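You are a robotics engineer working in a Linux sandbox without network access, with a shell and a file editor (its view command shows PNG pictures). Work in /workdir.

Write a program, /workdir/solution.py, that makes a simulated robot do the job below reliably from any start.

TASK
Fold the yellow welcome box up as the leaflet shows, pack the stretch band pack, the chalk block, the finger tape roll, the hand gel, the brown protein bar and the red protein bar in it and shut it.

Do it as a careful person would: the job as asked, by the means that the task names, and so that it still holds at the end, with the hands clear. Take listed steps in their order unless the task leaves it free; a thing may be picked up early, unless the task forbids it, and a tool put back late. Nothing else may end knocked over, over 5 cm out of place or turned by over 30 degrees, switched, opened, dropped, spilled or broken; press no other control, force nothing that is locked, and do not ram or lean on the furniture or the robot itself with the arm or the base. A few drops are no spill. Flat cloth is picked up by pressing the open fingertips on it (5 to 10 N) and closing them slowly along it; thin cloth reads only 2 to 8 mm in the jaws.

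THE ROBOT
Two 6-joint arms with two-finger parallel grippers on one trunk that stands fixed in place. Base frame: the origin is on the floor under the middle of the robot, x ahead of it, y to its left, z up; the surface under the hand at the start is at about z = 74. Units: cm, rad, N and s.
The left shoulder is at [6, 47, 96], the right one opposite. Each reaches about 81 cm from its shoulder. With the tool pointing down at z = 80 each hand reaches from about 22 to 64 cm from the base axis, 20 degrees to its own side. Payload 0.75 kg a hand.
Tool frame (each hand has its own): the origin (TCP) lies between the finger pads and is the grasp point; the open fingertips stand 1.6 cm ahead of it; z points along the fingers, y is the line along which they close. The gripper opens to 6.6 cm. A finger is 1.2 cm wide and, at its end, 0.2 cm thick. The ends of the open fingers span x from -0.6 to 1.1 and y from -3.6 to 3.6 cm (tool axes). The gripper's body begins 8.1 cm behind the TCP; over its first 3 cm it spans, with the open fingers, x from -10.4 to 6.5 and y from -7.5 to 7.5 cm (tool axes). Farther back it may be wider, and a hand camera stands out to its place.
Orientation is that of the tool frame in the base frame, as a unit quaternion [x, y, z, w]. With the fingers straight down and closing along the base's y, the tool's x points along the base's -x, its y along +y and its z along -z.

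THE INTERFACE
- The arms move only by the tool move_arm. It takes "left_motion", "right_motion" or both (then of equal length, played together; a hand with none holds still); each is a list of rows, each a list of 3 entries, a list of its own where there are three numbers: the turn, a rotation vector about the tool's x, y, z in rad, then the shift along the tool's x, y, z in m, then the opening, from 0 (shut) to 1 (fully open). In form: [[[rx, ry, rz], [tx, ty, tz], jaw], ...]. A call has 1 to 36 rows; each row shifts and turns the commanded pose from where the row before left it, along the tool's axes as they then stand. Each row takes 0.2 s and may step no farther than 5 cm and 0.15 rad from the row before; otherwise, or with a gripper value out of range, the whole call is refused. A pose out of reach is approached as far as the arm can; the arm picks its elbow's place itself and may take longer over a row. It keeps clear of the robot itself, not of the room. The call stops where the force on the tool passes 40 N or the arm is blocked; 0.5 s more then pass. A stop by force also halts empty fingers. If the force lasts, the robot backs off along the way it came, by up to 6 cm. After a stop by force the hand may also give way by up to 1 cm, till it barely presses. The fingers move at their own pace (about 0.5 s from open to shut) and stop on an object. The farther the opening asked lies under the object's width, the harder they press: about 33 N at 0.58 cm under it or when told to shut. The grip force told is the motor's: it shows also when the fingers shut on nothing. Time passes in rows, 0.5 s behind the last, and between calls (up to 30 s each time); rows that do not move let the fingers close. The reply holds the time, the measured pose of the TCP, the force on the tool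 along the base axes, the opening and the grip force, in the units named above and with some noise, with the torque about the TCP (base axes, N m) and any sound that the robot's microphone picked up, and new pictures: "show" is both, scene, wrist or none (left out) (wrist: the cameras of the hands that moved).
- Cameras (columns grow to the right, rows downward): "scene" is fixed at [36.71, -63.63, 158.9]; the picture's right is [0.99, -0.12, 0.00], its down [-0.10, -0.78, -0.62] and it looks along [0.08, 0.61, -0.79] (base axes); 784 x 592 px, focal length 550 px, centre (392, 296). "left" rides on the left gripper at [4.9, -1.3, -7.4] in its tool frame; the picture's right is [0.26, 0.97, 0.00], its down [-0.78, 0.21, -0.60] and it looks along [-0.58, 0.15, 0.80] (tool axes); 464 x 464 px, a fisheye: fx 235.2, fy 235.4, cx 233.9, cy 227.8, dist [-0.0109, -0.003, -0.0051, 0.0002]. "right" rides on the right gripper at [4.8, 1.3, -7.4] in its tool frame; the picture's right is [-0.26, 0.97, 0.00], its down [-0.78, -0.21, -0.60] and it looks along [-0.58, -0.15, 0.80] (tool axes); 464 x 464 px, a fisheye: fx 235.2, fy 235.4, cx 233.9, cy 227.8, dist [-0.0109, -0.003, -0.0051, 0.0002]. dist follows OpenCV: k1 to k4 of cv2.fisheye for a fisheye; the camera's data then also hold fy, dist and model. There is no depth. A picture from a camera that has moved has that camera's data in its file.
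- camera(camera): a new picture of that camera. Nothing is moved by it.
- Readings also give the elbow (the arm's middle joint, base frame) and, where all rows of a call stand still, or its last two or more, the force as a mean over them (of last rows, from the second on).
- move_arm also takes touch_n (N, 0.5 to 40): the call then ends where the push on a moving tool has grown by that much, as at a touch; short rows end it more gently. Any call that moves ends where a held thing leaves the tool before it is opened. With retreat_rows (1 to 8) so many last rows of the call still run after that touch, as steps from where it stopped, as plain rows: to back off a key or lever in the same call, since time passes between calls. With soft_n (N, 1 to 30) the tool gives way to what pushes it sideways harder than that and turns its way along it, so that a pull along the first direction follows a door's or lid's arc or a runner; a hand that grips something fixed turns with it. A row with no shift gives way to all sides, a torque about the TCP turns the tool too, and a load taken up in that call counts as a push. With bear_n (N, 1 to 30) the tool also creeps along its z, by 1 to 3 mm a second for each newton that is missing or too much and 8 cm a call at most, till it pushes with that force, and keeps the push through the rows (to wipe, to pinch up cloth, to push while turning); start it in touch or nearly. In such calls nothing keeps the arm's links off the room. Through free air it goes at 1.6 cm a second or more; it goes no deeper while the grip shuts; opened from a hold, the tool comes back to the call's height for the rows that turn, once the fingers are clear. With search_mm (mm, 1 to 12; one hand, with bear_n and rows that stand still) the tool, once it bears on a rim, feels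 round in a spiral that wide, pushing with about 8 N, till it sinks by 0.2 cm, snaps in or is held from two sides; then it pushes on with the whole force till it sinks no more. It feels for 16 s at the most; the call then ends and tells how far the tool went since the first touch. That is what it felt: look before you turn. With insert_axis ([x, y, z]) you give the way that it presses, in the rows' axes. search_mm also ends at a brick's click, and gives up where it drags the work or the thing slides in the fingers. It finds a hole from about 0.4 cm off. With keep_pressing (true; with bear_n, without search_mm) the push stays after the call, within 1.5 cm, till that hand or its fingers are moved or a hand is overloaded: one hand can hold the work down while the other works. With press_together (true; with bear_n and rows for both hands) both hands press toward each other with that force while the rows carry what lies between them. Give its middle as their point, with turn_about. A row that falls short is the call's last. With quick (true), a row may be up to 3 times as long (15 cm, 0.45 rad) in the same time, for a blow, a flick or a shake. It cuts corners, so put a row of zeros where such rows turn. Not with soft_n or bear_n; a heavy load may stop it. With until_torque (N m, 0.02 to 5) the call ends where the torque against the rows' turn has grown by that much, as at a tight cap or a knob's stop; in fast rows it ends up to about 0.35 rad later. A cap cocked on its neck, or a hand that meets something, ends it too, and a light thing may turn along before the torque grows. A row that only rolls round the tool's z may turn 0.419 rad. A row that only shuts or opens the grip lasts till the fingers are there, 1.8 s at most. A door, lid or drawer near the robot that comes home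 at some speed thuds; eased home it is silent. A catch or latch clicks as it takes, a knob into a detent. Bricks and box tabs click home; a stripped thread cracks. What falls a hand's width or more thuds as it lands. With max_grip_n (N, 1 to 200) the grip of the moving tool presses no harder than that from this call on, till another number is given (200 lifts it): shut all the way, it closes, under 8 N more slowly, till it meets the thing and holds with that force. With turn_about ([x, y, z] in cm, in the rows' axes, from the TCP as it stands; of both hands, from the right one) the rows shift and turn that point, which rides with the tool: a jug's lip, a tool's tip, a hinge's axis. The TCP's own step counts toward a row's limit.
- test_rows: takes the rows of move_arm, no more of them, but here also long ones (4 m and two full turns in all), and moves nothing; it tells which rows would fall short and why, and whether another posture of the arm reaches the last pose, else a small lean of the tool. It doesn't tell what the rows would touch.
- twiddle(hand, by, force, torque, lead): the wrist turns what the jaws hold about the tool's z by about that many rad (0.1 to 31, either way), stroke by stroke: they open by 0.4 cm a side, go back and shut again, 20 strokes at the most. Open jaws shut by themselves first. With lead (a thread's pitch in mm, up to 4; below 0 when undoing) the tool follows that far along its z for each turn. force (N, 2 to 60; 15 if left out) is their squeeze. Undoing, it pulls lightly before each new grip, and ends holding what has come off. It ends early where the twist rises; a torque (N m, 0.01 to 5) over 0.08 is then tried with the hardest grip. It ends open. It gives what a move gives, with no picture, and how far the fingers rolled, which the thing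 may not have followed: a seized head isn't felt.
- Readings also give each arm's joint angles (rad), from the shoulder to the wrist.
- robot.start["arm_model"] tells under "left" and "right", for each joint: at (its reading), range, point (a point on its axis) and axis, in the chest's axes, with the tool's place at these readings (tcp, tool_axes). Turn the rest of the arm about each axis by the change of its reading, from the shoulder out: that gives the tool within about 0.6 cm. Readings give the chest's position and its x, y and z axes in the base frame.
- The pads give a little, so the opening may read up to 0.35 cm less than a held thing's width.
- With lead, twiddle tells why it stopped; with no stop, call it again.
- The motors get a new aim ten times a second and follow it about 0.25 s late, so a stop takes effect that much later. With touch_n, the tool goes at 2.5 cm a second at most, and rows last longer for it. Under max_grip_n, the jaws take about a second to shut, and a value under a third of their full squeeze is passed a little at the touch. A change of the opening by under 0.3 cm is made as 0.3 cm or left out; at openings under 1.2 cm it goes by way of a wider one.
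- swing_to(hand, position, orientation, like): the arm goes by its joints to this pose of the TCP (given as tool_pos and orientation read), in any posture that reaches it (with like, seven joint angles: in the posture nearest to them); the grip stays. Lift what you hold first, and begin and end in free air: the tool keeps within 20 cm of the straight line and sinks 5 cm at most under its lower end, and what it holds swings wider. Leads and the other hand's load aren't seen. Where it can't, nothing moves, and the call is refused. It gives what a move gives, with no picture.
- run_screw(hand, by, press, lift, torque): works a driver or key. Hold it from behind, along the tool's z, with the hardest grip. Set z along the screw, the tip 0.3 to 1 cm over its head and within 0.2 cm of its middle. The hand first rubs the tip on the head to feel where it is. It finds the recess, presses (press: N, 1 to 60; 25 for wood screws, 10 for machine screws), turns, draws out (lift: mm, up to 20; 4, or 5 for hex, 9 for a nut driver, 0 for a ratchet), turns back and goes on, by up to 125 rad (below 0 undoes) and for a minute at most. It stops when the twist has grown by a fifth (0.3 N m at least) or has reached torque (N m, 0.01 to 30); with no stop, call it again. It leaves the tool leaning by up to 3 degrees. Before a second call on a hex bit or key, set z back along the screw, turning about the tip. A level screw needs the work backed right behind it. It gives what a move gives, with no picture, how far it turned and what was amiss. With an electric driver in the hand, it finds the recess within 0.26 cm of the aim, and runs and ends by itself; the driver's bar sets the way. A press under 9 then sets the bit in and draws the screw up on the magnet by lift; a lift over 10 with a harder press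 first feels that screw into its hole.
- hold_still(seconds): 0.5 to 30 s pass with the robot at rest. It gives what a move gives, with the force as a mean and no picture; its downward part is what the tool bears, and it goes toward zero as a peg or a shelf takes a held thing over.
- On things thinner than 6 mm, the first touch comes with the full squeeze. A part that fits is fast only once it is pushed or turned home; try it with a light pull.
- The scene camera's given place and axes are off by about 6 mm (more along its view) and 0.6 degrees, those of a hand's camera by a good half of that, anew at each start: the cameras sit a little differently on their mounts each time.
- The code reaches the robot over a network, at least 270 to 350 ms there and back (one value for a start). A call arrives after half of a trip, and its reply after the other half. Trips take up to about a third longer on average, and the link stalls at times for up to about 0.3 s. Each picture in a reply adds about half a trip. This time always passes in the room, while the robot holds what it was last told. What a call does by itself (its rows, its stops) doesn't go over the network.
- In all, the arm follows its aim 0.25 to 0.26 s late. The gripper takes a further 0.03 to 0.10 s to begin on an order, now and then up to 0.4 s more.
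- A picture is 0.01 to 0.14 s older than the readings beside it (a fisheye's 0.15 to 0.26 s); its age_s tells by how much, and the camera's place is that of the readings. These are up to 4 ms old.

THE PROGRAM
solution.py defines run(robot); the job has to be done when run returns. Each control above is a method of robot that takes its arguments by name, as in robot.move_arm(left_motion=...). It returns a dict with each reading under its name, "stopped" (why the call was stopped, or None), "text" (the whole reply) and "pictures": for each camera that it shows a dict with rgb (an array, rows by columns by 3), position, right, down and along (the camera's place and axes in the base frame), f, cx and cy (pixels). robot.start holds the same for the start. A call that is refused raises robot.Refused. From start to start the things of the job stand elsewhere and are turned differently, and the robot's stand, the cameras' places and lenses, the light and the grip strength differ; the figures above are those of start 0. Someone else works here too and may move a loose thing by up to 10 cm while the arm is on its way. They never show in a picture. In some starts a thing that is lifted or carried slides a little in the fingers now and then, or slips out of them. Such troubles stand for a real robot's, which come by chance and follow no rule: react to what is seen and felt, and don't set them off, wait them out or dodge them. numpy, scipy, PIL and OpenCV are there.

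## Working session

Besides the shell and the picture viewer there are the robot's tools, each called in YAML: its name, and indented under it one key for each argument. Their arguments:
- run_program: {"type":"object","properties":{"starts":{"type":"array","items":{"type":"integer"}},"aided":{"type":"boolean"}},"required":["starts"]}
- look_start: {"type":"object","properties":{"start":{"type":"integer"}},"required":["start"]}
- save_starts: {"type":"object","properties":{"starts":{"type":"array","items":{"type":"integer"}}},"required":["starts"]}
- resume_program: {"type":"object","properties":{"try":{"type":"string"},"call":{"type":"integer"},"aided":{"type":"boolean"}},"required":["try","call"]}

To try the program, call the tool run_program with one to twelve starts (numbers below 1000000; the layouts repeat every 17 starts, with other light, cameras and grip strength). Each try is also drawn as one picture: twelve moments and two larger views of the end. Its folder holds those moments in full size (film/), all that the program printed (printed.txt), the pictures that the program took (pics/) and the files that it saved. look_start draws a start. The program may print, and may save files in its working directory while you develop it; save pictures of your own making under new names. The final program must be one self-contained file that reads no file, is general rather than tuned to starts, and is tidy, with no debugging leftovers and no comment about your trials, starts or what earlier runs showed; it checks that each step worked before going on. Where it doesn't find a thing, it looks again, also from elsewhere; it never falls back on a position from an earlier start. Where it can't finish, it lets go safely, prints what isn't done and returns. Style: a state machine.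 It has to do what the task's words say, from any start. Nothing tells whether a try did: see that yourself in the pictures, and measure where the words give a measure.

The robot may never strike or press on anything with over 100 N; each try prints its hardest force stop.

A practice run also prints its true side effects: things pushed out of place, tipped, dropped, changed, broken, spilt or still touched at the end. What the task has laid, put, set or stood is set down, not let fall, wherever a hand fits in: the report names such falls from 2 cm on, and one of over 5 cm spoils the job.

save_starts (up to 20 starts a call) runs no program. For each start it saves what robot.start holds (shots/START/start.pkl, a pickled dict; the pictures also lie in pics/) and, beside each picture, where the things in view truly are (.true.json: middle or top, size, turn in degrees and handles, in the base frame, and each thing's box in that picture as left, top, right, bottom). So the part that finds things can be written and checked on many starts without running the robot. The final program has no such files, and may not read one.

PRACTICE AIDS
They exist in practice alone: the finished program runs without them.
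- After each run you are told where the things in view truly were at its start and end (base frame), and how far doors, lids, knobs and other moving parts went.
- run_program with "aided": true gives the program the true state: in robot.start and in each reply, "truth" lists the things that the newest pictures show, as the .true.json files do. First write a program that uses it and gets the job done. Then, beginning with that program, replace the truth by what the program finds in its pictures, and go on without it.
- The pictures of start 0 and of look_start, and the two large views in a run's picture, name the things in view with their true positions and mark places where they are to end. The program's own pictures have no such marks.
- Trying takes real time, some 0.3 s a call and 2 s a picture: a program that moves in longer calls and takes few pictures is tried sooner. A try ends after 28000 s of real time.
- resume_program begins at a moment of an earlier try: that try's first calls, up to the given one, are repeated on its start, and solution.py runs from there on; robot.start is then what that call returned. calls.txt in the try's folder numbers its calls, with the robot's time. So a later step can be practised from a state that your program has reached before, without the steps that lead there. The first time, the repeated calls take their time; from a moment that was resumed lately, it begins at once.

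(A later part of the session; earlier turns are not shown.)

```bash
cd /workdir && cat dev/hands.py | sed -n 1,330p
```

```text
DIG, THRUST = 10.0, 11.0
ROLLED = ('front', 'rim', 'inner')
ROLLED_UP = dict.fromkeys(ROLLED + ('near side', 'far side', 'near front ear', 'far front ear'), 90.0)
SPRUNG_OPEN = {**ROLLED_UP, 'front': 50.0, 'rim': 42.0, 'inner': 62.0}
HALF_ROLLED = {**SPRUNG_OPEN, 'inner': 18.0}
FINGER_BALL_COUNT = 2 * len(FINGER_BALLS)


class Hands:
    """Both hands and what they know of the box: getting about, looking, sliding the card and holding it down."""

    def __init__(self, robot):
        self.rig = Rig(robot)
        self.left, self.right = self.rig.arms
        self.box = flat_box(*WORK_AREA, 0)
        self.holder = self.placed = None
        self.ease = 0.0
        self.take_bench(SQUARE)

    def take_bench(self, bench):
        self.bench = self.left.bench = self.right.bench = bench

    def other(self, arm):
        return self.right if arm is self.left else self.left

    def nearer(self, point):
        """The arm for work at a point; the left one, on the box's open side, gets the middle."""
        return self.left if point[1] > -7 else self.right

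    def move(self, ways, **options):
        if not self.rig.move(ways, **options):
            raise Setback(f"an arm was stopped: {self.rig.reply['stopped'] or 'a pose is out of reach'}")

    def go(self, arm, *way, **options):
        self.move({arm: way}, **options)

    def note_folds(self, folds):
        self.box = self.box.folded(folds)

    def lift(self, arm):
        if arm is self.holder:
            self.holder = None
        self.rig.go(arm, Pose(), above(Pose(*arm.aim, arm.jaw), self.box))
        if arm.lost or np.linalg.norm(arm.p - arm.aim[1]) > 2.5:
            self.rig.swing(arm, arm.R, arm.p + UP * 1.5)

    def travel(self, arm, pose):
        """Go to a pose over the top of everything; the other hand makes room if it is in the way."""
        if arm.lost or arm is self.holder:
            self.lift(arm)
        way, other = way_over(arm, Pose(*arm.aim, arm.jaw), pose, self.box), self.other(arm)
        if gap_to_hand(balls(arm, way[1:]), other) < 0.7:
            self.park(other)
        self.go(arm, *way, turn=0.14)
        if np.linalg.norm(arm.p - pose.p) > 1.6:
            arm.lost = True
            raise Setback(f'the {arm.name} hand is not where it was sent')

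    def park(self, arm):
        p = np.array([33, self.bench.packing_place[1] + (28.5 if arm is self.left else -35.5), TABLE + 20])
        if np.linalg.norm(arm.aim[1] - p) > 1:
            self.travel(arm, Pose(tool_axes(-UP, x=-level(p - arm.kin.shoulder)), p, FULL_OPENING))

    def park_both(self):
        for arm in self.rig.arms:
            self.park(arm)

    def wide_views(self):
        """The fixed camera's picture, another with the hands out of its way, and then one from each hand."""
        for _ in range(2):
            yield View(self.rig.robot.camera(camera='scene')['pictures']['scene'])
            self.park_both()
        for arm, aside in zip(self.rig.arms, (8, -12)):
            yield self.view_down(arm, Bench.MIDDLE - U * 10 + V * aside, 22)

    def seek_blank(self):
        box = next(filter(None, map(find_flat_box, self.wide_views())), None)
        if box is None:
            raise Setback('the blank is not to be seen')
        self.box = box

    def sight_blank(self, arm):
        """Fits of the flat blank in pictures from several postures, for the calibration."""
        self.park(self.other(arm))
        side, shots, mounts = np.sign(arm.kin.shoulder[1]), [], []
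        middle = next((v for v in range(-6, 12) if self.box(0, v)[0] > STAND_FRONT + 14), 12)
        for (u, v, z), lean, bank, roll in (((0, 5, 15), 10, 0, 0), ((-8, 2, 11), 0, 15, 60),
                                            ((6, 8, 12), 30, -15, -50), ((8, -6, 11), 35, 10, 30)):
            p = self.box(u, middle + v * side, z)
            away = level(p - arm.kin.shoulder)
            R = spin(away, bank * side) @ tool_axes(leaning(away, lean), x=-away) @ spin(UP, roll * side)
            beyond = 2.5 - reach_left(arm, Pose(R, p))
            self.travel(arm, Pose(R, p - away * max(beyond, 0), FULL_OPENING))
            picture = self.rig.picture(arm)
            shots.append((View(picture), arm.told[0], arm.q_now))
            mounts.append(find_mount(picture, arm))
        arm.camera_shift = np.median([mount for mount in mounts if mount is not None] or [np.zeros(3)], 0)
        sightings = []
        for view, R, q in shots:
            view.eye = view.eye + R @ arm.camera_shift
            starts = [self.box, *self.box.around(), search_box(view, self.box, 4.5, 5)]
            seen, agreement, covariance = max((fit_outline(view, start, LOOSE) for start in starts), key=lambda fit: fit[1])
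            if agreement > 0.8:
                sightings.append((arm, q, seen, covariance))
        if len(sightings) < 3:
            raise Setback(f'the {arm.name} camera does not find the blank')
        arm.table_tint = table_tint([view for view, _, _ in shots], self.box)
        return sightings

    def calibrate(self):
        for arm in self.rig.arms:
            arm.offset, arm.camera_turn = np.zeros(6), np.eye(3)
            arm.read(self.rig.reply)
            arm.rebase()
        self.box = calibrate(self.rig.arms, self.sight_blank(self.left) + self.sight_blank(self.right), self.box)
        for arm in self.rig.arms:
            arm.read(self.rig.reply)
            arm.rebase()

    def view(self, arm):
        return arm.view(self.rig.picture(arm))

    def view_down(self, arm, point, height=13):
        """A picture from over a point of the table."""
        away = level(point - arm.kin.shoulder)

        def poses(lean, back):
            return [Pose(tool_axes(leaning(away, lean), x=-away), point + UP * height + away * (4 - back), FULL_OPENING)]
        options = product(range(10, 31, 5), range(0, 17, 4))
        option = choose(lambda lean, back: lean / 100 + back / 10, candidates(arm, options, poses, self.box))
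        self.travel(arm, poses(*option)[0])
        return self.view(arm)

    def locate(self, view, folds=(), shapes=({},)):
        """Bring the box's place and these folds up to date from a picture; tells how far the box has moved.

        Where the box may have one of several shapes, the one that fits best is taken."""
        def fitted(box):
            slack = {name: 4 for name, angle in box.folds.items() if abs(angle) > 3}
            if 3 < box.folds['front'] < 80:
                slack.update(front=10, inner=15)
            bent, agreement, _ = fit_outline(view, box, slack=slack | dict.fromkeys(folds, 25))
            for name in folds:
                box = box.folded({name: measure_fold(view, bent.folded({name: box.folds[name]}), name)})
                bent = bent.folded({name: box.folds[name]})
            if folds:
                bent, agreement, _ = fit_outline(view, bent, reaches=(10, 7, 5, 4), slack=slack | dict.fromkeys(folds, 4))
            return agreement, flat_box(*bent.p[:2], bent.yaw, box.folds)

        def rating(fit):
            return fit[0] - np.linalg.norm(fit[1].p - self.box.p) / 20
        agreement, box = max((fitted(self.box.folded(shape)) for shape in shapes), key=rating)
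        if agreement < 0.75:
            found = [search_box(view, self.box.folded(shape), 12, 30) for shape in shapes]
            better, elsewhere = max(map(fitted, found), key=rating)
            if better < 0.85:
                better, elsewhere = max((better, elsewhere), *map(fitted, elsewhere.around()), key=rating)
            if better > agreement + 0.15:
                agreement, box = better, elsewhere
        if agreement < 0.45:
            raise Setback('the box is not seen as expected')
        moved = max(np.linalg.norm(box(u, v) - self.box(u, v)) for u, v in product((-10, 10), (-8, 8)))
        self.box = box
        return moved

    def survey(self, arm, u, v, folds=(), shapes=({},)):
        self.locate(self.view_down(arm, self.box(u, v)), folds, shapes)

    def confirm(self, arm):
        """A last look before the hand goes to work."""
        if self.locate(self.view(arm)) > 2.0:
            raise Setback('the box has moved')

    def pressing(self, arm, point, lean, roll, bank=0.0, force=0.0):
        away = level(point - arm.kin.shoulder)
        R = spin(away, bank) @ tool_axes(leaning(away, lean), x=-away) @ spin(UP, roll)
        return touching(R, point, force=-UP * force)

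    def drag(self, goal, spots, traction):
        """Slide the card to a goal with fingertips on it, at spots {arm: (u, v)}.

        It follows only a share {arm: traction} of a finger's way, so the fingers go farther. Gives the shares found."""
        start = self.box
        turn = (goal.yaw - start.yaw + 180) % 360 - 180
        ways, tracks = {}, {}
        for arm, spot in spots.items():
            shift = goal(*spot) - start(*spot)
            slip = unit(shift) * min(np.linalg.norm(shift) * (1 / traction[arm] - 1) + 0.15, 6.0)
            tracks[arm] = track = [flat_box(*(start.p + (goal.p - start.p) * t)[:2], start.yaw + turn * t)(*spot, CARD)
                                   + slip * (t - 0.5) for t in np.linspace(0, 1, 9)]

            def poses(lean, roll, k=0):
                return [self.pressing(arm, track[k], lean, roll)]
            option = choose(lambda lean, roll: lean / 200 - min(0, margins(arm, poses(lean, roll, -1), goal).min() - 1),
                            candidates(arm, product(range(10, 41, 5), (-30, 0, 30)), poses, start))
            first = poses(*option)[0]
            ways[arm] = [first] + [touching(first.R, point - UP * 0.1, force=unit(shift) * 4.5 * (k > 0) - UP * 9)
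                                   for k, point in enumerate(track)]
        for arm, way in ways.items():
            self.travel(arm, above(way[0], start))
        watcher = list(spots)[-1]
        self.confirm(watcher)
        self.move({arm: [raised(way[0], 1.0)] for arm, way in ways.items()})
        self.move({arm: way[:2] for arm, way in ways.items()}, step=0.6)
        self.move({arm: [pose._replace(p=pose.p + UP * np.clip(arm.p[2] - way[0].p[2], -0.3, 0.3)) for pose in way[2:]]
                   for arm, way in ways.items()}, step=2.0)
        self.box = goal
        lifted = {arm: raised(Pose(arm.aim[0], arm.p, 0.0), 1.0) for arm in ways}
        self.move({arm: [pose, above(pose, self.box)] for arm, pose in lifted.items()})
        self.survey(watcher, 0, -14 if watcher is self.right else 0)

        def share(arm):
            stroke, followed = tracks[arm][-1] - tracks[arm][0], self.box(*spots[arm]) - start(*spots[arm])
            return np.clip((followed @ stroke + 3 * traction[arm]) / (stroke @ stroke + 3), 0.4, 1)
        return {arm: share(arm) for arm in spots}

    def straddle(self, arm, wall, height, goals=()):
        """Set the open jaws astride a wall; gives their poses for when the box is at some goals."""
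        spot = (0, 8.3, height) if wall == 'front' else (10.5, 3, height)

        def poses(lean):
            R = self.box.R.T @ Hinge(self.box, wall).tool(arm, 0, lean)[0]
            return [with_tip_at(box.R @ R, 3.4, 0, box(*spot)) for box in (self.box, *goals)]
        option = choose(lambda lean: lean / 20, candidates(arm, product(range(0, 36, 5)), poses, self.box, skip=PANELS))
        other = self.other(arm)
        if other is self.holder or gap_to_hand(balls(arm, poses(*option)), other) < 2.0:
            self.park(other)
        self.travel(arm, above(poses(*option)[0], self.box))
        self.confirm(arm)
        start, *ends = poses(*option)
        self.go(arm, above(start, self.box))
        self.rig.settle(arm)
        self.go(arm, start, step=1.5)
        return ends

    def haul(self, goal):
        """Slide the box to a goal, held by its front wall or, where that is out of reach, by its far side."""
        goals = [goal]
        if self.bench.turning_place and abs(goal.yaw - self.box.yaw) > 50:
            goals.insert(0, flat_box(*self.bench.turning_place))
        try:
            arm, way, thinnest = self.left, self.straddle(self.left, 'front', 3.8, goals), 0.55
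        except OutOfReach:
            arm, way, thinnest = self.right, self.straddle(self.right, 'far side', 3.8, goals), 0.1
        self.go(arm, Pose(jaw=0.0), rest=3, max_grip_n=20)
        if arm.opening < thinnest:
            raise Setback('the jaws miss the wall')
        self.go(arm, *[pose._replace(jaw=0.0) for pose in way], step=1.2, turn=0.05, rest=1)
        self.box = goal
        self.go(arm, Pose(jaw=3.4), rest=2, max_grip_n=200)
        self.lift(arm)
        self.survey(arm, 0, 2)

    def lies_near(self, place, slack):
        return np.linalg.norm(self.box.p[:2] - place[:2]) < slack and abs(self.box.yaw - place[2]) < 2.5 * slack

    def pull(self, goal):
        """Slide the card toward a goal with one fingertip on its floor, which does not set its heading."""
        spot = (0, -5) if self.box(0, -5)[0] > STAND_FRONT + 8 else (0, 5)
        arm = min(self.rig.arms, key=lambda arm: apart(self.box(*spot), arm.kin.shoulder))
        self.park(self.other(arm))
        self.drag(flat_box(*goal.p[:2], self.box.yaw, goal.folds), {arm: spot}, {arm: 0.97})

    def place(self, place):
        """Bring the card to a place (x, y, yaw) on the table, unless it lies there."""
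        spots = dict(zip(self.rig.arms, self.bench.drag_spots))
        if self.box.folds['front'] > 10:
            spots[self.left] = (0, -5 * (self.box.folds['rim'] > 25))
        traction = None
        for slack in (1.8 if place == self.placed else 1.0, 0.9, 1.0, 1.2, 1.5):
            goal = flat_box(*place, self.box.folds)
            turning = abs(self.box.yaw - goal.yaw) * 0.3 / max(apart(self.box.p, goal.p), 1)
            if self.lies_near(place, slack):
                break
            if self.box.folds['inner'] > 80:
                self.haul(goal)
                continue
            try:
                traction = self.drag(goal, spots, traction or dict.fromkeys(spots, np.interp(turning, (0, 1), (0.97, 0.68))))
            except OutOfReach:
                self.pull(goal)
        if not self.lies_near(place, 2.0):
            raise Setback('the card does not slide to its place')
        self.placed = place

    def set_to_work(self, arm, options, poses, skip, dislike, panel, unease, force, later=None):
        """Bring a hand over the start of its work; the other presses a flat panel down where unease(point) is least."""
        other, force = self.other(arm), force - self.ease
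        corners = PANELS[panel].outline
        spots = product(*[np.linspace(low + 1.9, high - 1.9, 8) for low, high in zip(corners.min(0), corners.max(0))])
        points = list(filter(self.bench.bears, (self.box(*spot, CARD) for spot in spots)))
        works = candidates(arm, options, lambda *option: poses(*option, count=6), self.box, skip=skip)
        works = sorted((work for work in works if work.spare > TOO_TIGHT),
                       key=lambda work: dislike(*work.option) - min(work.spare, ENOUGH))[:24]
        uneases = {(work.option, k): unease(point, *work.option) for work in works for k, point in enumerate(points)}
        likely = sorted(range(len(points)), key=lambda k: min((uneases[work.option, k] for work in works), default=0)
                        + max(0, np.linalg.norm((points[k] - other.kin.shoulder)[:2]) - 67) / 3)[:21]

        def hold(k, lean, roll, bank, push=0.0):
            return self.pressing(other, points[k] - UP * 0.1 * (push > 0), lean, roll, bank, push)

        def cost(*values):
            option, (k, lean, roll, bank) = values[:-4], values[-4:]
            return dislike(*option) + uneases[option, k] + lean / 200 + 0.5 * (lean > 40) + abs(roll) / 500 + abs(bank) / 100
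        holds = candidates(other, product(likely, range(10, 48, 6), range(-90, 91, 30), (-15, 0, 15)),
                           lambda *option: [hold(*option, force)], later or self.box)
        values = choose(cost, works, holds)
        option, grip = values[:-4], values[-4:]
        self.travel(arm, above(poses(*option, count=6)[0], self.box))
        self.travel(other, raised(hold(*grip), 0.8))
        pressed = self.rig.go(other, hold(*grip), hold(*grip, force - 9), step=0.5, rest=1)
        missing = np.clip(force - np.linalg.norm(other.force), -5, 10)
        if not (pressed and self.rig.go(other, hold(*grip, force - 9 + missing))):
            self.ease = min(self.ease + 2, 6)
            raise Setback('the holding hand was stopped')
        self.holder = other
        self.confirm(arm)
        return option


class Folder(Hands):
    """The folds."""

    def edge_pose(self, arm, hinge, along, tilt, lean, flip, angle, push=0.0, outside=0.0, down=0.0):
        """The outer fingertip against a flap's edge. It turns with the flap, for it slips off at a slant of 45 degrees."""
        R, outer = hinge.tool(arm, -min(tilt, 37 - angle), lean, flip)
        lift = hinge.radial(angle + 90) * hinge.torque(angle, 0) / hinge.width * (push > 0)
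        force = lift - hinge.radial(angle) * push - UP * down
```

```bash
cd /workdir && cat dev/hands.py | sed -n 330,640p
```

```text
        force = lift - hinge.radial(angle) * push - UP * down
        return touching(R, hinge.point(along, hinge.width + outside, angle, CARD / 2), FULL_OPENING, outer, force)

    def start_flap(self, arm, hinge, option, peak):
        """Raise a flat flap by friction, with a fingertip pushed hard against its edge, till the crease takes a set.

        Gives how far from its expected place the edge was felt."""
        def pose(*how):
            return self.edge_pose(arm, hinge, *option, *how)
        self.go(arm, raised(pose(0, 0, 1.0), 0.7))
        self.rig.settle(arm, 0.3, 1)
        self.go(arm, pose(0, 0, 1.0, 4), step=0.7, rest=1)
        arm.relieve(17)
        felt = UP * np.clip(arm.held_up, -0.5, 0.25)
        hinge.middle = hinge.middle + felt
        self.go(arm, pose(0, 5, -0.1, 1.5), step=0.6, rest=1)
        farther = hinge.out * np.clip((arm.p - pose(0).p) @ hinge.out, -0.4, 0.3)
        hinge.middle, felt = hinge.middle + farther, felt + farther
        holding = Pose(load=self.holder.load)
        bracing = Pose(load=holding.load + np.r_[hinge.out * THRUST * 0.3, 0, 0, 0])
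        self.move({arm: [pose(0, 0, 0.5, 3), pose(0, 0, 0.5, DIG), pose(0, THRUST, 0, DIG)],
                   self.holder: [holding] * 3 + [bracing]}, step=0.7)
        self.go(arm, *[pose(angle, THRUST) for angle in np.linspace(4, peak, 5)], step=1.2)
        self.move({arm: [pose(22, THRUST / 2), pose(12, 0, 1.2)], self.holder: [holding]}, step=0.8)
        return felt

    def sweep_poses(self, arm, name, peak, along, tilt, lean, flip, count):
        """Poses in which the outer finger's pad gets under a flap's raised edge and takes it over to a peak angle."""
        hinge, rest = Hinge(self.box, name), self.box.folds[name]
        R, outer = hinge.tool(arm, -tilt, lean, flip)
        flush = 88 - tilt
        first = min(hinge.width * np.sin(np.radians(min(rest, 90))), 1.7)
        poses = []
        for angle in np.linspace(rest, peak, count):
            depth = max(first, np.interp(angle, (30, flush), (0.0, 1.7)))
            tip = hinge.point(along, hinge.width, angle, CARD / 2) - hinge.radial(max(angle, flush)) * depth
            push = hinge.radial(angle + 90) * hinge.torque(angle, rest) / (hinge.width - depth * (angle > flush))
            thrust = -hinge.radial(angle) * np.interp(angle, (30, 60), (4, 0)) - UP * 3 * (tip[2] < TABLE + 0.3)
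            poses.append(touching(R, tip, FULL_OPENING, outer, push + thrust))
        return [Pose(R, poses[0].p + hinge.out * 1.2, FULL_OPENING, poses[0].load * [0, 0, 1, 0, 0, 0])] + poses

    def fold_flap(self, arm, name, alongs, panel, peak, hold=31, press=0, dwell=0, slant=10):
        """Fold a flap about its level hinge to a peak angle, from which it springs back part of the way.

        The front wall is started at its rim, where two creases share the bend."""
        flat = bool(self.box.folds[name] < 20)
        if flat:
            self.note_folds(dict.fromkeys(ROLLED if name == 'front' else [name], 0.0))
        hinge = Hinge(self.box, name)
        first_hinge, first_peak = (Hinge(self.box, 'rim'), 43) if name == 'front' else (Hinge(self.box, name), 36)

        def poses(*option, count):
            return self.sweep_poses(arm, name, peak, *option, count)

        def all_poses(*option, count):
            first, *rest = poses(*option, count=count)
            return [first] + [self.edge_pose(arm, first_hinge, *option, first_peak)] * flat + rest

        def dislike(along, tilt, lean, flip):
            return alongs.index(along) / 10 + abs(tilt - slant) / 20 + lean / 100 - flip / 10

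        def unease(point, along, *_):
            edge, lift = hinge.point(along, hinge.width, 0), hinge.torque(90, 0) / hinge.width
            centre = self.box.own((point * hold - edge * lift) / (hold - lift))
            tipping = (PANELS[panel].normals @ centre[:2] - PANELS[panel].offsets).max()
            return abs((point - edge) @ hinge.axis) / 12 + max(0, tipping + 0.7)
        option = self.set_to_work(arm, product(alongs, (slant, 15), range(0, 46, 5), (1, -1)), all_poses, carried_by(name),
                                  dislike, panel, unease, hold)
        felt = np.zeros(3)
        if flat:
            first_hinge = Hinge(self.box, 'rim' if name == 'front' else name)
            felt = self.start_flap(arm, first_hinge, option, first_peak)
            self.note_folds({name: np.degrees(0.9 / hinge.width)} | ({'inner': 18} if name == 'front' else {}))
        way = [pose._replace(p=pose.p + felt) for pose in poses(*option, count=15)]
        self.go(arm, way[0], step=1.5)
        arm.relieve(17)
        self.go(arm, *way[1:], step=0.8)
        if press:
            self.go(arm, Pose(load=arm.load * (1 + press / np.linalg.norm(arm.load[:3]))))
        if dwell:
            self.rig.wait(dwell)
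        self.note_folds({name: max(self.box.folds[name], rest_after(peak))})
        self.go(arm, *[raised(pose, 0.3) for pose in poses(*option, count=5)[:0:-1]], step=1.5)
        self.lift(arm)

    def ear_poses(self, name, angles, z, flip):
        """Poses in which the jaws hold an ear by its top edge as it goes round its upright hinge."""
        hinge = Hinge(self.box.folded({PANELS[name].parent: 88}), name)
        return [with_tip_at(tool_axes(z, y=hinge.radial(angle + 90) * flip), 0.0, 0, hinge.point(0, 3.6, angle) + UP * 1.1)
                for angle in angles]

    def turn_ear(self, arm, name, peak):
        rest = self.box.folds[name]
        away = Hinge(self.box, name).middle - arm.kin.shoulder

        def poses(lean, flip, count):
            splayed, *way = self.ear_poses(name, [rest, *np.linspace(max(rest, 0), peak, count)], leaning(away, lean), flip)
            return [way[0]._replace(p=splayed.p, jaw=4.5)] + way
        lean, flip = self.set_to_work(arm, product(range(0, 16, 5), (-1, 1)), poses, carried_by(PANELS[name].parent),
                                      lambda lean, flip: lean / 12, 'base',
                                      lambda point, *_: np.linalg.norm(point - self.box.p) / 20, 28)
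        way = poses(lean, flip, count=13)
        self.go(arm, way[0], way[1]._replace(jaw=way[0].jaw), step=2)
        self.grip_card(arm, way[1], name)
        self.go(arm, *way[2:], step=1.0)
        self.rig.wait(10)
        self.note_folds({name: rest_after(peak)})
        back = self.ear_poses(name, np.linspace(peak, rest_after(peak), 6), leaning(away, lean), flip)
        self.go(arm, *back, back[-1]._replace(jaw=3.0), rest=2, step=1.5, max_grip_n=200)
        self.lift(arm)

    def grip_card(self, arm, pose, name):
        self.go(arm, pose, rest=3, max_grip_n=20)
        if not 0.1 < arm.opening < 0.8:
            raise Setback(f'the jaws miss the {name}')

    def roll_pose(self, arm, along, lean, total, thrust):
        """The inner finger stands the front wall up and rolls the inner wall over, the outer one behind the wall.

        It pushes close to the rim, so that the first of the rim's two creases takes its share of the bend."""
        front, rest = Hinge(self.box, 'front'), self.box.folds['front']
        wall = min(total, 90)
        box = self.box.folded({'front': wall, 'rim': min(total - wall, 90), 'inner': max(total - wall - 90, 0)})
        hinge, angle = Hinge(box, 'inner'), box.folds['inner']
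        R, outer = front.tool(arm, -np.interp(total, (120, 175), (32, 0)), lean)
        radius = np.interp(total, (50, 85, 130, 205, 243), (3.7, 0.3, 0.9, 0.9, 3.7))
        point, push = hinge.point(along, radius, angle, CARD / 2), hinge.radial(angle + 90)
        tip = tip_against(R, -outer, point, push, hinge.radial(angle), np.interp(total, (50, 80), (1.6, 0)))
        span = (front.middle - tip) @ front.out + np.interp(total, (170, 215), (1.3, 0.25))
        force = (-front.out * thrust * np.interp(total, (min(rest, 85), 91, 115), (0, 0.4, 1))
                 - UP * np.interp(total, (100, 130, 180, 205, 243), (0, 5, 10.5, 11.5, 8)))
        return with_tip_at(R, np.clip(span, 0, FULL_OPENING), -outer, tip, force)

    def stand_up_poses(self, arm, along, lean):
        """Poses in which the outer finger stands up a front wall that has been rolled once and has sprung open."""
        front, poses = Hinge(self.box, 'front'), []
        for angle, tilt, jaw in ((32, 45, 6.6), (50, 45, 6.6), (65, 40, 6.6), (80, 30, 6.0), (91, 25, 4.9), (91, 12, 4.7)):
            R, outer = front.tool(arm, -tilt, lean)
            push = front.radial(angle + 90) * 3 * (angle > 50)
            poses.append(with_tip_at(R, jaw, outer, front.point(along, 4.3, angle, 0.3), push))
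        return poses

    def roll_front(self, arm):
        """Roll the front wall over the ears till its tabs catch in their slots.

        A first, firm stroke gives the rim its set. That pushes the ears in, so the hand eases off before it goes on."""
        def poses(along, lean, count):
            if self.box.folds['inner'] > 45:
                return self.stand_up_poses(arm, along, lean)
            firm = [(total, 5) for total in np.linspace(self.box.folds['front'] - 8, 180, count)]
            eased = [(160, 0), (140, -1), (155, 0.4), (170, 0.4), (185, 0.4)]
            return [self.roll_pose(arm, along, lean, *how) for how in firm + eased]

        def unease(point, along, _):
            return np.abs((point - self.box(along, 0)) @ self.box.R) @ [1 / 8, 1 / 25, 0]
        option = self.set_to_work(arm, product((0, -2, 2), range(0, 21, 5)), poses, carried_by('front'),
                                  lambda along, lean: abs(along) / 10 + lean / 100, 'base', unease, 31)
        first, *way = poses(*option, count=20)
        self.go(arm, first)
        self.go(arm, *way, *[self.roll_pose(arm, *option, total, 0.4) for total in (197, 208)], step=0.9)
        if arm.held_up > 1.3:
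            raise Setback('the inner wall does not go down')
        self.lift(self.other(arm))
        self.rig.go(arm, *[self.roll_pose(arm, *option, total, 0) for total in (217, 225, 234, 243)], step=0.9)
        self.clamp_front(arm)

    def clamp_front(self, arm):
        """With the jaws astride the front wall: squeeze the inner wall upright, and let it slip down in an easing grip."""
        hinge = Hinge(self.box, 'front')
        self.note_folds(ROLLED_UP)
        for _ in range(8):
            arm.rebase()
            tip = arm.p + arm.R[:, 2] * 1.6
            p = arm.p + hinge.out * ((hinge.middle - tip) @ hinge.out - 0.33) + UP * (TABLE + 1.3 - tip[2])
            jaw = arm.opening + 0.35 * (arm.jaw == 0)
            self.rig.go(arm, Pose(p=p, jaw=jaw, load=np.r_[-UP * 12, 0, 0, 0]), rest=2, step=0.4)
            arm.rebase()
            self.rig.go(arm, Pose(jaw=0.0), rest=6, max_grip_n=200)
            if arm.opening < 1.0:
                break
        arm.rebase()
        for grip, push in ((15, 20), (9, 15), (6, 12)):
            self.rig.go(arm, Pose(load=np.r_[-UP * push, 0, 0, 0]), rest=4, max_grip_n=grip)
        self.rig.go(arm, Pose(), Pose(jaw=FULL_OPENING), rest=1, max_grip_n=200)
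        self.lift(arm)

    def clamp_again(self, arm):
        self.straddle(arm, 'front', 2.0)
        self.clamp_front(arm)

    def rim_pose(self, arm, force=0.0):
        """The pose in which the shut fingertips lie across the rim of the front wall."""
        away = 2 * level(self.box(0, 8) - arm.kin.shoulder) - self.box.R[:, 1] * np.sign(arm.kin.shoulder[1])
        R = tool_axes(leaning(away, 5), x=-away)
        return with_tip_at(R, 0.0, 0, self.box(0, 8.1, 5.85), leaning(away, 2.5) * force)

    def press_rim(self, arm):
        """Press on the rim, so that the tabs go home."""
        self.travel(arm, above(self.rim_pose(arm), self.box))
        self.confirm(arm)
        pose = self.rim_pose(arm)
        self.go(arm, raised(pose, 1.2))
        self.rig.settle(arm)
        self.rig.go(arm, pose, self.rim_pose(arm, 22), step=0.5, rest=3)
        self.rig.go(arm, pose, raised(pose, 3))
        self.lift(arm)

    def pinch_poses(self, arm, angles, along, lean):
        """Poses in which the jaws hold the tuck flap as the lid and back wall rise by these angles."""
        poses = []
        for angle in angles:
            lid = min(angle * 0.6, 17)
            box = self.box.folded({'back': angle - lid * 0.75, 'lid': lid})
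            R, _ = Hinge(box.folded({'back': 0}), 'lid').tool(arm, angle + box.folds['tuck'] - 90, lean)
            poses.append(with_tip_at(R, 0.0, 0, Hinge(box, 'tuck').point(along, 2.6, box.folds['tuck'])))
        return poses

    def lid_poses(self, arm, states):
        """Poses in which the shut fingers push on the lid's outside; a state is (back wall, lid, depth from its edge)."""
        away = level(level(self.box(0, -10) - arm.kin.shoulder) + self.box.R[:, 1])
        poses = []
        for back, lid, depth in states:
            R = tool_axes(leaning(away, np.interp(back + lid, (40, 120), (35, 46))), x=-away)
            hinge = Hinge(self.box.folded({'back': back}), 'lid')
            point, push = hinge.point(0, hinge.width - depth, lid, CARD / 2), hinge.radial(lid + 90)
            tips = [tip_against(R, finger, point, push, hinge.radial(lid), depth) for finger in (-1, 1)]
            poses.append(with_tip_at(R, 0.0, 0, min(tips, key=lambda tip: tip @ push), push))
        return poses

    def behind(self, pose, distance):
        return Pose(pose.R, pose.p - self.box.R[:, 1] * distance, pose.jaw)

    def raise_back(self, arm):
        """Lift the lid by its tuck flap till a finger fits under it, then push it on till the back wall stands."""
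        def pinch(along, lean, count):
            way = self.pinch_poses(arm, np.linspace(0, 64, count), along, lean)
            return [way[0]._replace(jaw=5.0)] + way
        option = self.set_to_work(arm, product((0, 3), range(0, 31, 10)), pinch, carried_by('back'),
                                  lambda along, lean: along / 10 + lean / 100, 'base',
                                  lambda point, *_: np.linalg.norm(point - self.box(0, 3)) / 8, 16,
                                  self.box.folded({'back': 90, 'lid': 22}))
        if self.box.folds['back'] < 12:
            way = pinch(*option, count=9)
            self.go(arm, way[0]._replace(p=way[0].p - way[0].R[:, 2] * 4), way[0], step=2)
            self.grip_card(arm, way[1], 'tuck flap')
            self.go(arm, *way[2:], step=1.5)
            self.go(arm, *way[8:3:-1], way[4]._replace(jaw=5.0), rest=2, max_grip_n=200)
            self.note_folds({'back': 18, 'lid': 0})
            self.lift(arm)
        way = self.lid_poses(arm, [(10, 0, 1), (20, 2, 1.5), (30, 5, 2.5), (45, 8, 3.5),
                                   (60, 10, 6), (75, 12, 8), (88, 13, 8), (90, 17, 8)])
        self.travel(arm, self.behind(way[0], 6))
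        self.go(arm, *way, step=1.5)
        self.rig.wait(3)
        self.note_folds({'back': 45, 'lid': 0})
        self.go(arm, *way[:1:-1], self.behind(way[2], 7), step=2.5)

    def brace_pose(self, end, height):
        """The pose in which the open fingertips touch the front (1) or back (-1) wall from outside."""
        outward = self.box.R[:, 1] * end
        R = tool_axes(leaning(-outward, 47), x=outward)
        return Pose(R, self.box(0, end * 8.8, height) - R @ np.array([-0.1, 0, 1.6]), FULL_OPENING)

    def corner_pose(self, lid, tuck, push=0.0, hover=0.0):
        """The pose in which one fingertip lies on the lid and the other on the tuck flap, astride their crease."""
        hinge = Hinge(self.box.folded({'back': 90, 'lid': lid}), 'tuck')
        upper, lower = hinge.point(0, -2.6, 0, CARD / 2 + hover), hinge.point(0, 2.6, tuck, CARD / 2)
        R = tool_axes(np.cross(unit(upper - lower), hinge.axis), x=-self.box.R[:, 0])
        force = hinge.radial(tuck + 90) * push + hinge.up * (hover < 0.5)
        return Pose(R, (upper + lower) / 2 - R @ lowest_corner(R), np.linalg.norm(upper - lower), np.r_[force, 0, 0, 0])

    def tuck_lid_in(self, front, rear):
        """One hand brings the lid over; the other takes its corner and leads the tuck flap in behind the front wall."""
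        self.travel(front, self.behind(raised(self.brace_pose(1, 3.2), 6), -2))
        self.confirm(front)
        brace = self.brace_pose(1, 3.2)
        self.go(front, self.behind(brace, -1), self.behind(brace, -0.1), step=1.5)
        low = min(self.box.folds['back'] - 10, 28)
        way = self.lid_poses(rear, [(low, 0, 2.5), (45, 8, 3.5), (60, 18, 5), (75, 28, 6),
                                    (86, 38, 7), (90, 48, 7), (90, 55, 8), (90, 61, 8)])
        self.travel(rear, self.behind(way[0], 6))
        self.note_folds({'back': 90, 'lid': 61})
        self.go(rear, *way, step=1.5)
        tuck = self.box.folds['tuck']
        corner = self.corner_pose(62, tuck, hover=0.8)
        self.go(front, *[self.behind(raised(pose, 3), -ahead) for pose, ahead in ((brace, 5), (corner, 9), (corner, 2))])
        self.go(front, corner, self.corner_pose(65, tuck + 4, 0.5, 0.3), step=1)
        brace = self.brace_pose(-1, 1.5)
        self.go(rear, self.behind(raised(way[-1], 2), 6), self.behind(raised(brace, 5), 5), self.behind(brace, 2))
        self.go(rear, brace, step=0.7)
        states = [(66, 90, 2.5), (67, 112, 5), (73, 112, 5), (79, 112, 5), (81, 85, 0)]
        way = [self.corner_pose(*state) for state in states]
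        self.go(front, *way, self.behind(raised(way[-1], 1), -2), self.behind(raised(way[-1], 5), -3), step=0.6)
        self.note_folds({'back': 88, 'lid': 83, 'tuck': 90})
        self.go(rear, self.behind(brace, 3), self.behind(raised(brace, 9), 7))

    def press_lid(self, arm):
        """Press the lid down with one finger till the other one rests on the front wall; tells whether it got there."""
        def pose(force=0.0):
            return touching(tool_axes(-UP, x=-self.box.R[:, 0]), self.box(0, 6.7, 5.8), 3.0, force=-UP * force)
        self.travel(arm, above(pose(), self.box))
        self.go(arm, raised(pose(), 2.6))
        self.go(arm, pose(), pose(8), step=0.6, rest=2)
        down = arm.held_up < 0.9
        self.note_folds({'back': 88, 'lid': 92})
        self.lift(arm)
        return down
```

```bash
cd /workdir && awk '$0 ~ /./' runs/133_start227/calls.txt | sed -n '1,3p' | cut -c1-250; ls runs/133_start227/pics/*.png | xargs -n1 basename | sort -n | tr '\n' ' '
```

```text
1 0.2 s camera
2 6.2 s move_arm
3 7.3 s swing_to
000_left.png 000_right.png 000_scene.png 001_scene.png 010_left.png 013_left.png 016_left.png 019_left.png 023_right.png 026_right.png 029_right.png 032_right.png 035_right.png 039_left.png 041_left.png 044_left.png 049_left.png 055_left.png 065_left.png 068_left.png 070_left.png 075_left.png 081_left.png 091_left.png 093_right.png 096_right.png 099_right.png 103_right.png 109_right.png 118_right.png 121_right.png 123_right.png 127_right.png 134_right.png 142_right.png 145_right.png 147_right.png 152_right.png 158_right.png 165_right.png 167_left.png 170_left.png 173_left.png 179_left.png 186_left.png 190_right.png 196_right.png 200_right.png 206_right.png 210_right.png 216_right.png 219_left.png 222_left.png 224_left.png 226_left.png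 230_right.png 232_right.png 234_right.png 236_right.png 242_right.png 257_right.png 264_left.png 279_left.png 284_right.png 290_right.png 293_right.png 300_right.png 305_right.png 313_right.png 319_right.png 327_right.png 331_right.png 338_right.png 341_right.png 347_right.png 354_right.png 361_right.png 368_left.png 375_left.png 380_right.png 386_right.png 389_right.png 395_right.png 401_left.png 414_left.png 418_right.png 425_right.png 428_right.png 434_right.png 439_left.png 458_left.png 460_left.png 467_left.png 472_left.png 475_right.png 482_right.png 486_right.png 492_right.png 496_right.png 502_right.png 505_right.png 511_right.png 516_left.png 523_left.png 528_right.png 534_right.png 537_right.png 544_right.png 547_right.png 554_right.png 559_left.png 577_left.png 582_left.png 585_right.png 591_right.png 596_left.png 612_left.png 614_left.png 622_left.png 634_left.png 640_left.png 644_right.png 650_right.png 653_right.png 659_right.png 663_right.png 669_right.png 672_right.png 678_right.png 684_left.png 696_left.png 700_right.png 706_right.png 709_right.png 715_right.png 721_left.png 725_left.png 730_left.png 734_left.png 739_left.png 754_left.png 760_left.png 762_left.png 771_left.png 774_right.png 780_right.png 783_right.png 789_right.png 792_right.png 799_right.png 802_right.png 808_right.png 813_left.png 819_left.png 824_right.png 830_right.png 833_right.png 841_right.png 844_right.png 851_right.png 854_right.png 861_right.png 866_left.png 884_left.png 886_left.png 894_left.png 907_left.png 911_left.png 914_right.png 920_right.png 923_right.png 930_right.png 933_right.png 939_right.png 942_right.png 948_right.png 953_left.png 959_left.png 964_right.png 970_right.png 973_right.png 981_right.png 985_right.png 992_right.png 995_right.png 1001_right.png 1006_left.png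 1021_left.png 1026_left.png 1028_left.png 1036_left.png 1038_left.png 1046_left.png 1048_left.png 1057_left.png 1059_left.png 1068_left.png 1070_left.png 
```

```bash
cd /workdir && cat > m3.py <<'EOF'
import sys, cv2, numpy as np
run=sys.argv[1]; names=sys.argv[2:]
ims=[]
for n in names:
    im=cv2.imread(f'runs/{run}/pics/{n}.png'); im=cv2.resize(im,(400,400))
    cv2.putText(im,n,(3,14),0,0.5,(255,255,255),1); ims.append(im)
while len(ims)%4: ims.append(np.zeros_like(ims[0]))
cv2.imwrite('v/a.png',np.vstack([np.hstack(ims[i:i+4]) for i in range(0,len(ims),4)]))
EOF
python3 m3.py 133_start227 414_left 439_left 458_left 460_left 467_left 472_left 475_right 516_left 523_left 559_left 577_left 582_left; sed -n '436,474p' runs/133_start227/calls.txt | tr '\n' ';'
```

```text
436 1050.5 s move_arm;437 1052.4 s move_arm;438 1053.4 s move_arm;439 1055.3 s move_arm;440 1057.2 s move_arm;441 1058.3 s move_arm;442 1060.0 s move_arm;443 1061.7 s move_arm;444 1064.2 s move_arm;445 1066.0 s move_arm;446 1067.9 s move_arm;447 1069.1 s move_arm;448 1071.0 s move_arm;449 1072.8 s move_arm;450 1073.9 s move_arm;451 1075.6 s move_arm;452 1077.3 s move_arm;453 1079.8 s move_arm;454 1081.7 s move_arm;455 1083.6 s move_arm;456 1084.7 s move_arm;457 1090.2 s move_arm;458 1093.8 s move_arm;459 1096.0 s move_arm;460 1097.3 s move_arm;461 1098.4 s move_arm;462 1101.3 s move_arm;463 1108.2 s move_arm;464 1110.9 s move_arm;465 1112.3 s move_arm;466 1115.0 s move_arm;467 1116.1 s move_arm;468 1119.4 s move_arm;469 1122.4 s move_arm;470 1124.2 s move_arm;471 1126.7 s move_arm;472 1127.7 s move_arm;473 1129.7 s move_arm;474 1131.4 s move_arm;
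```

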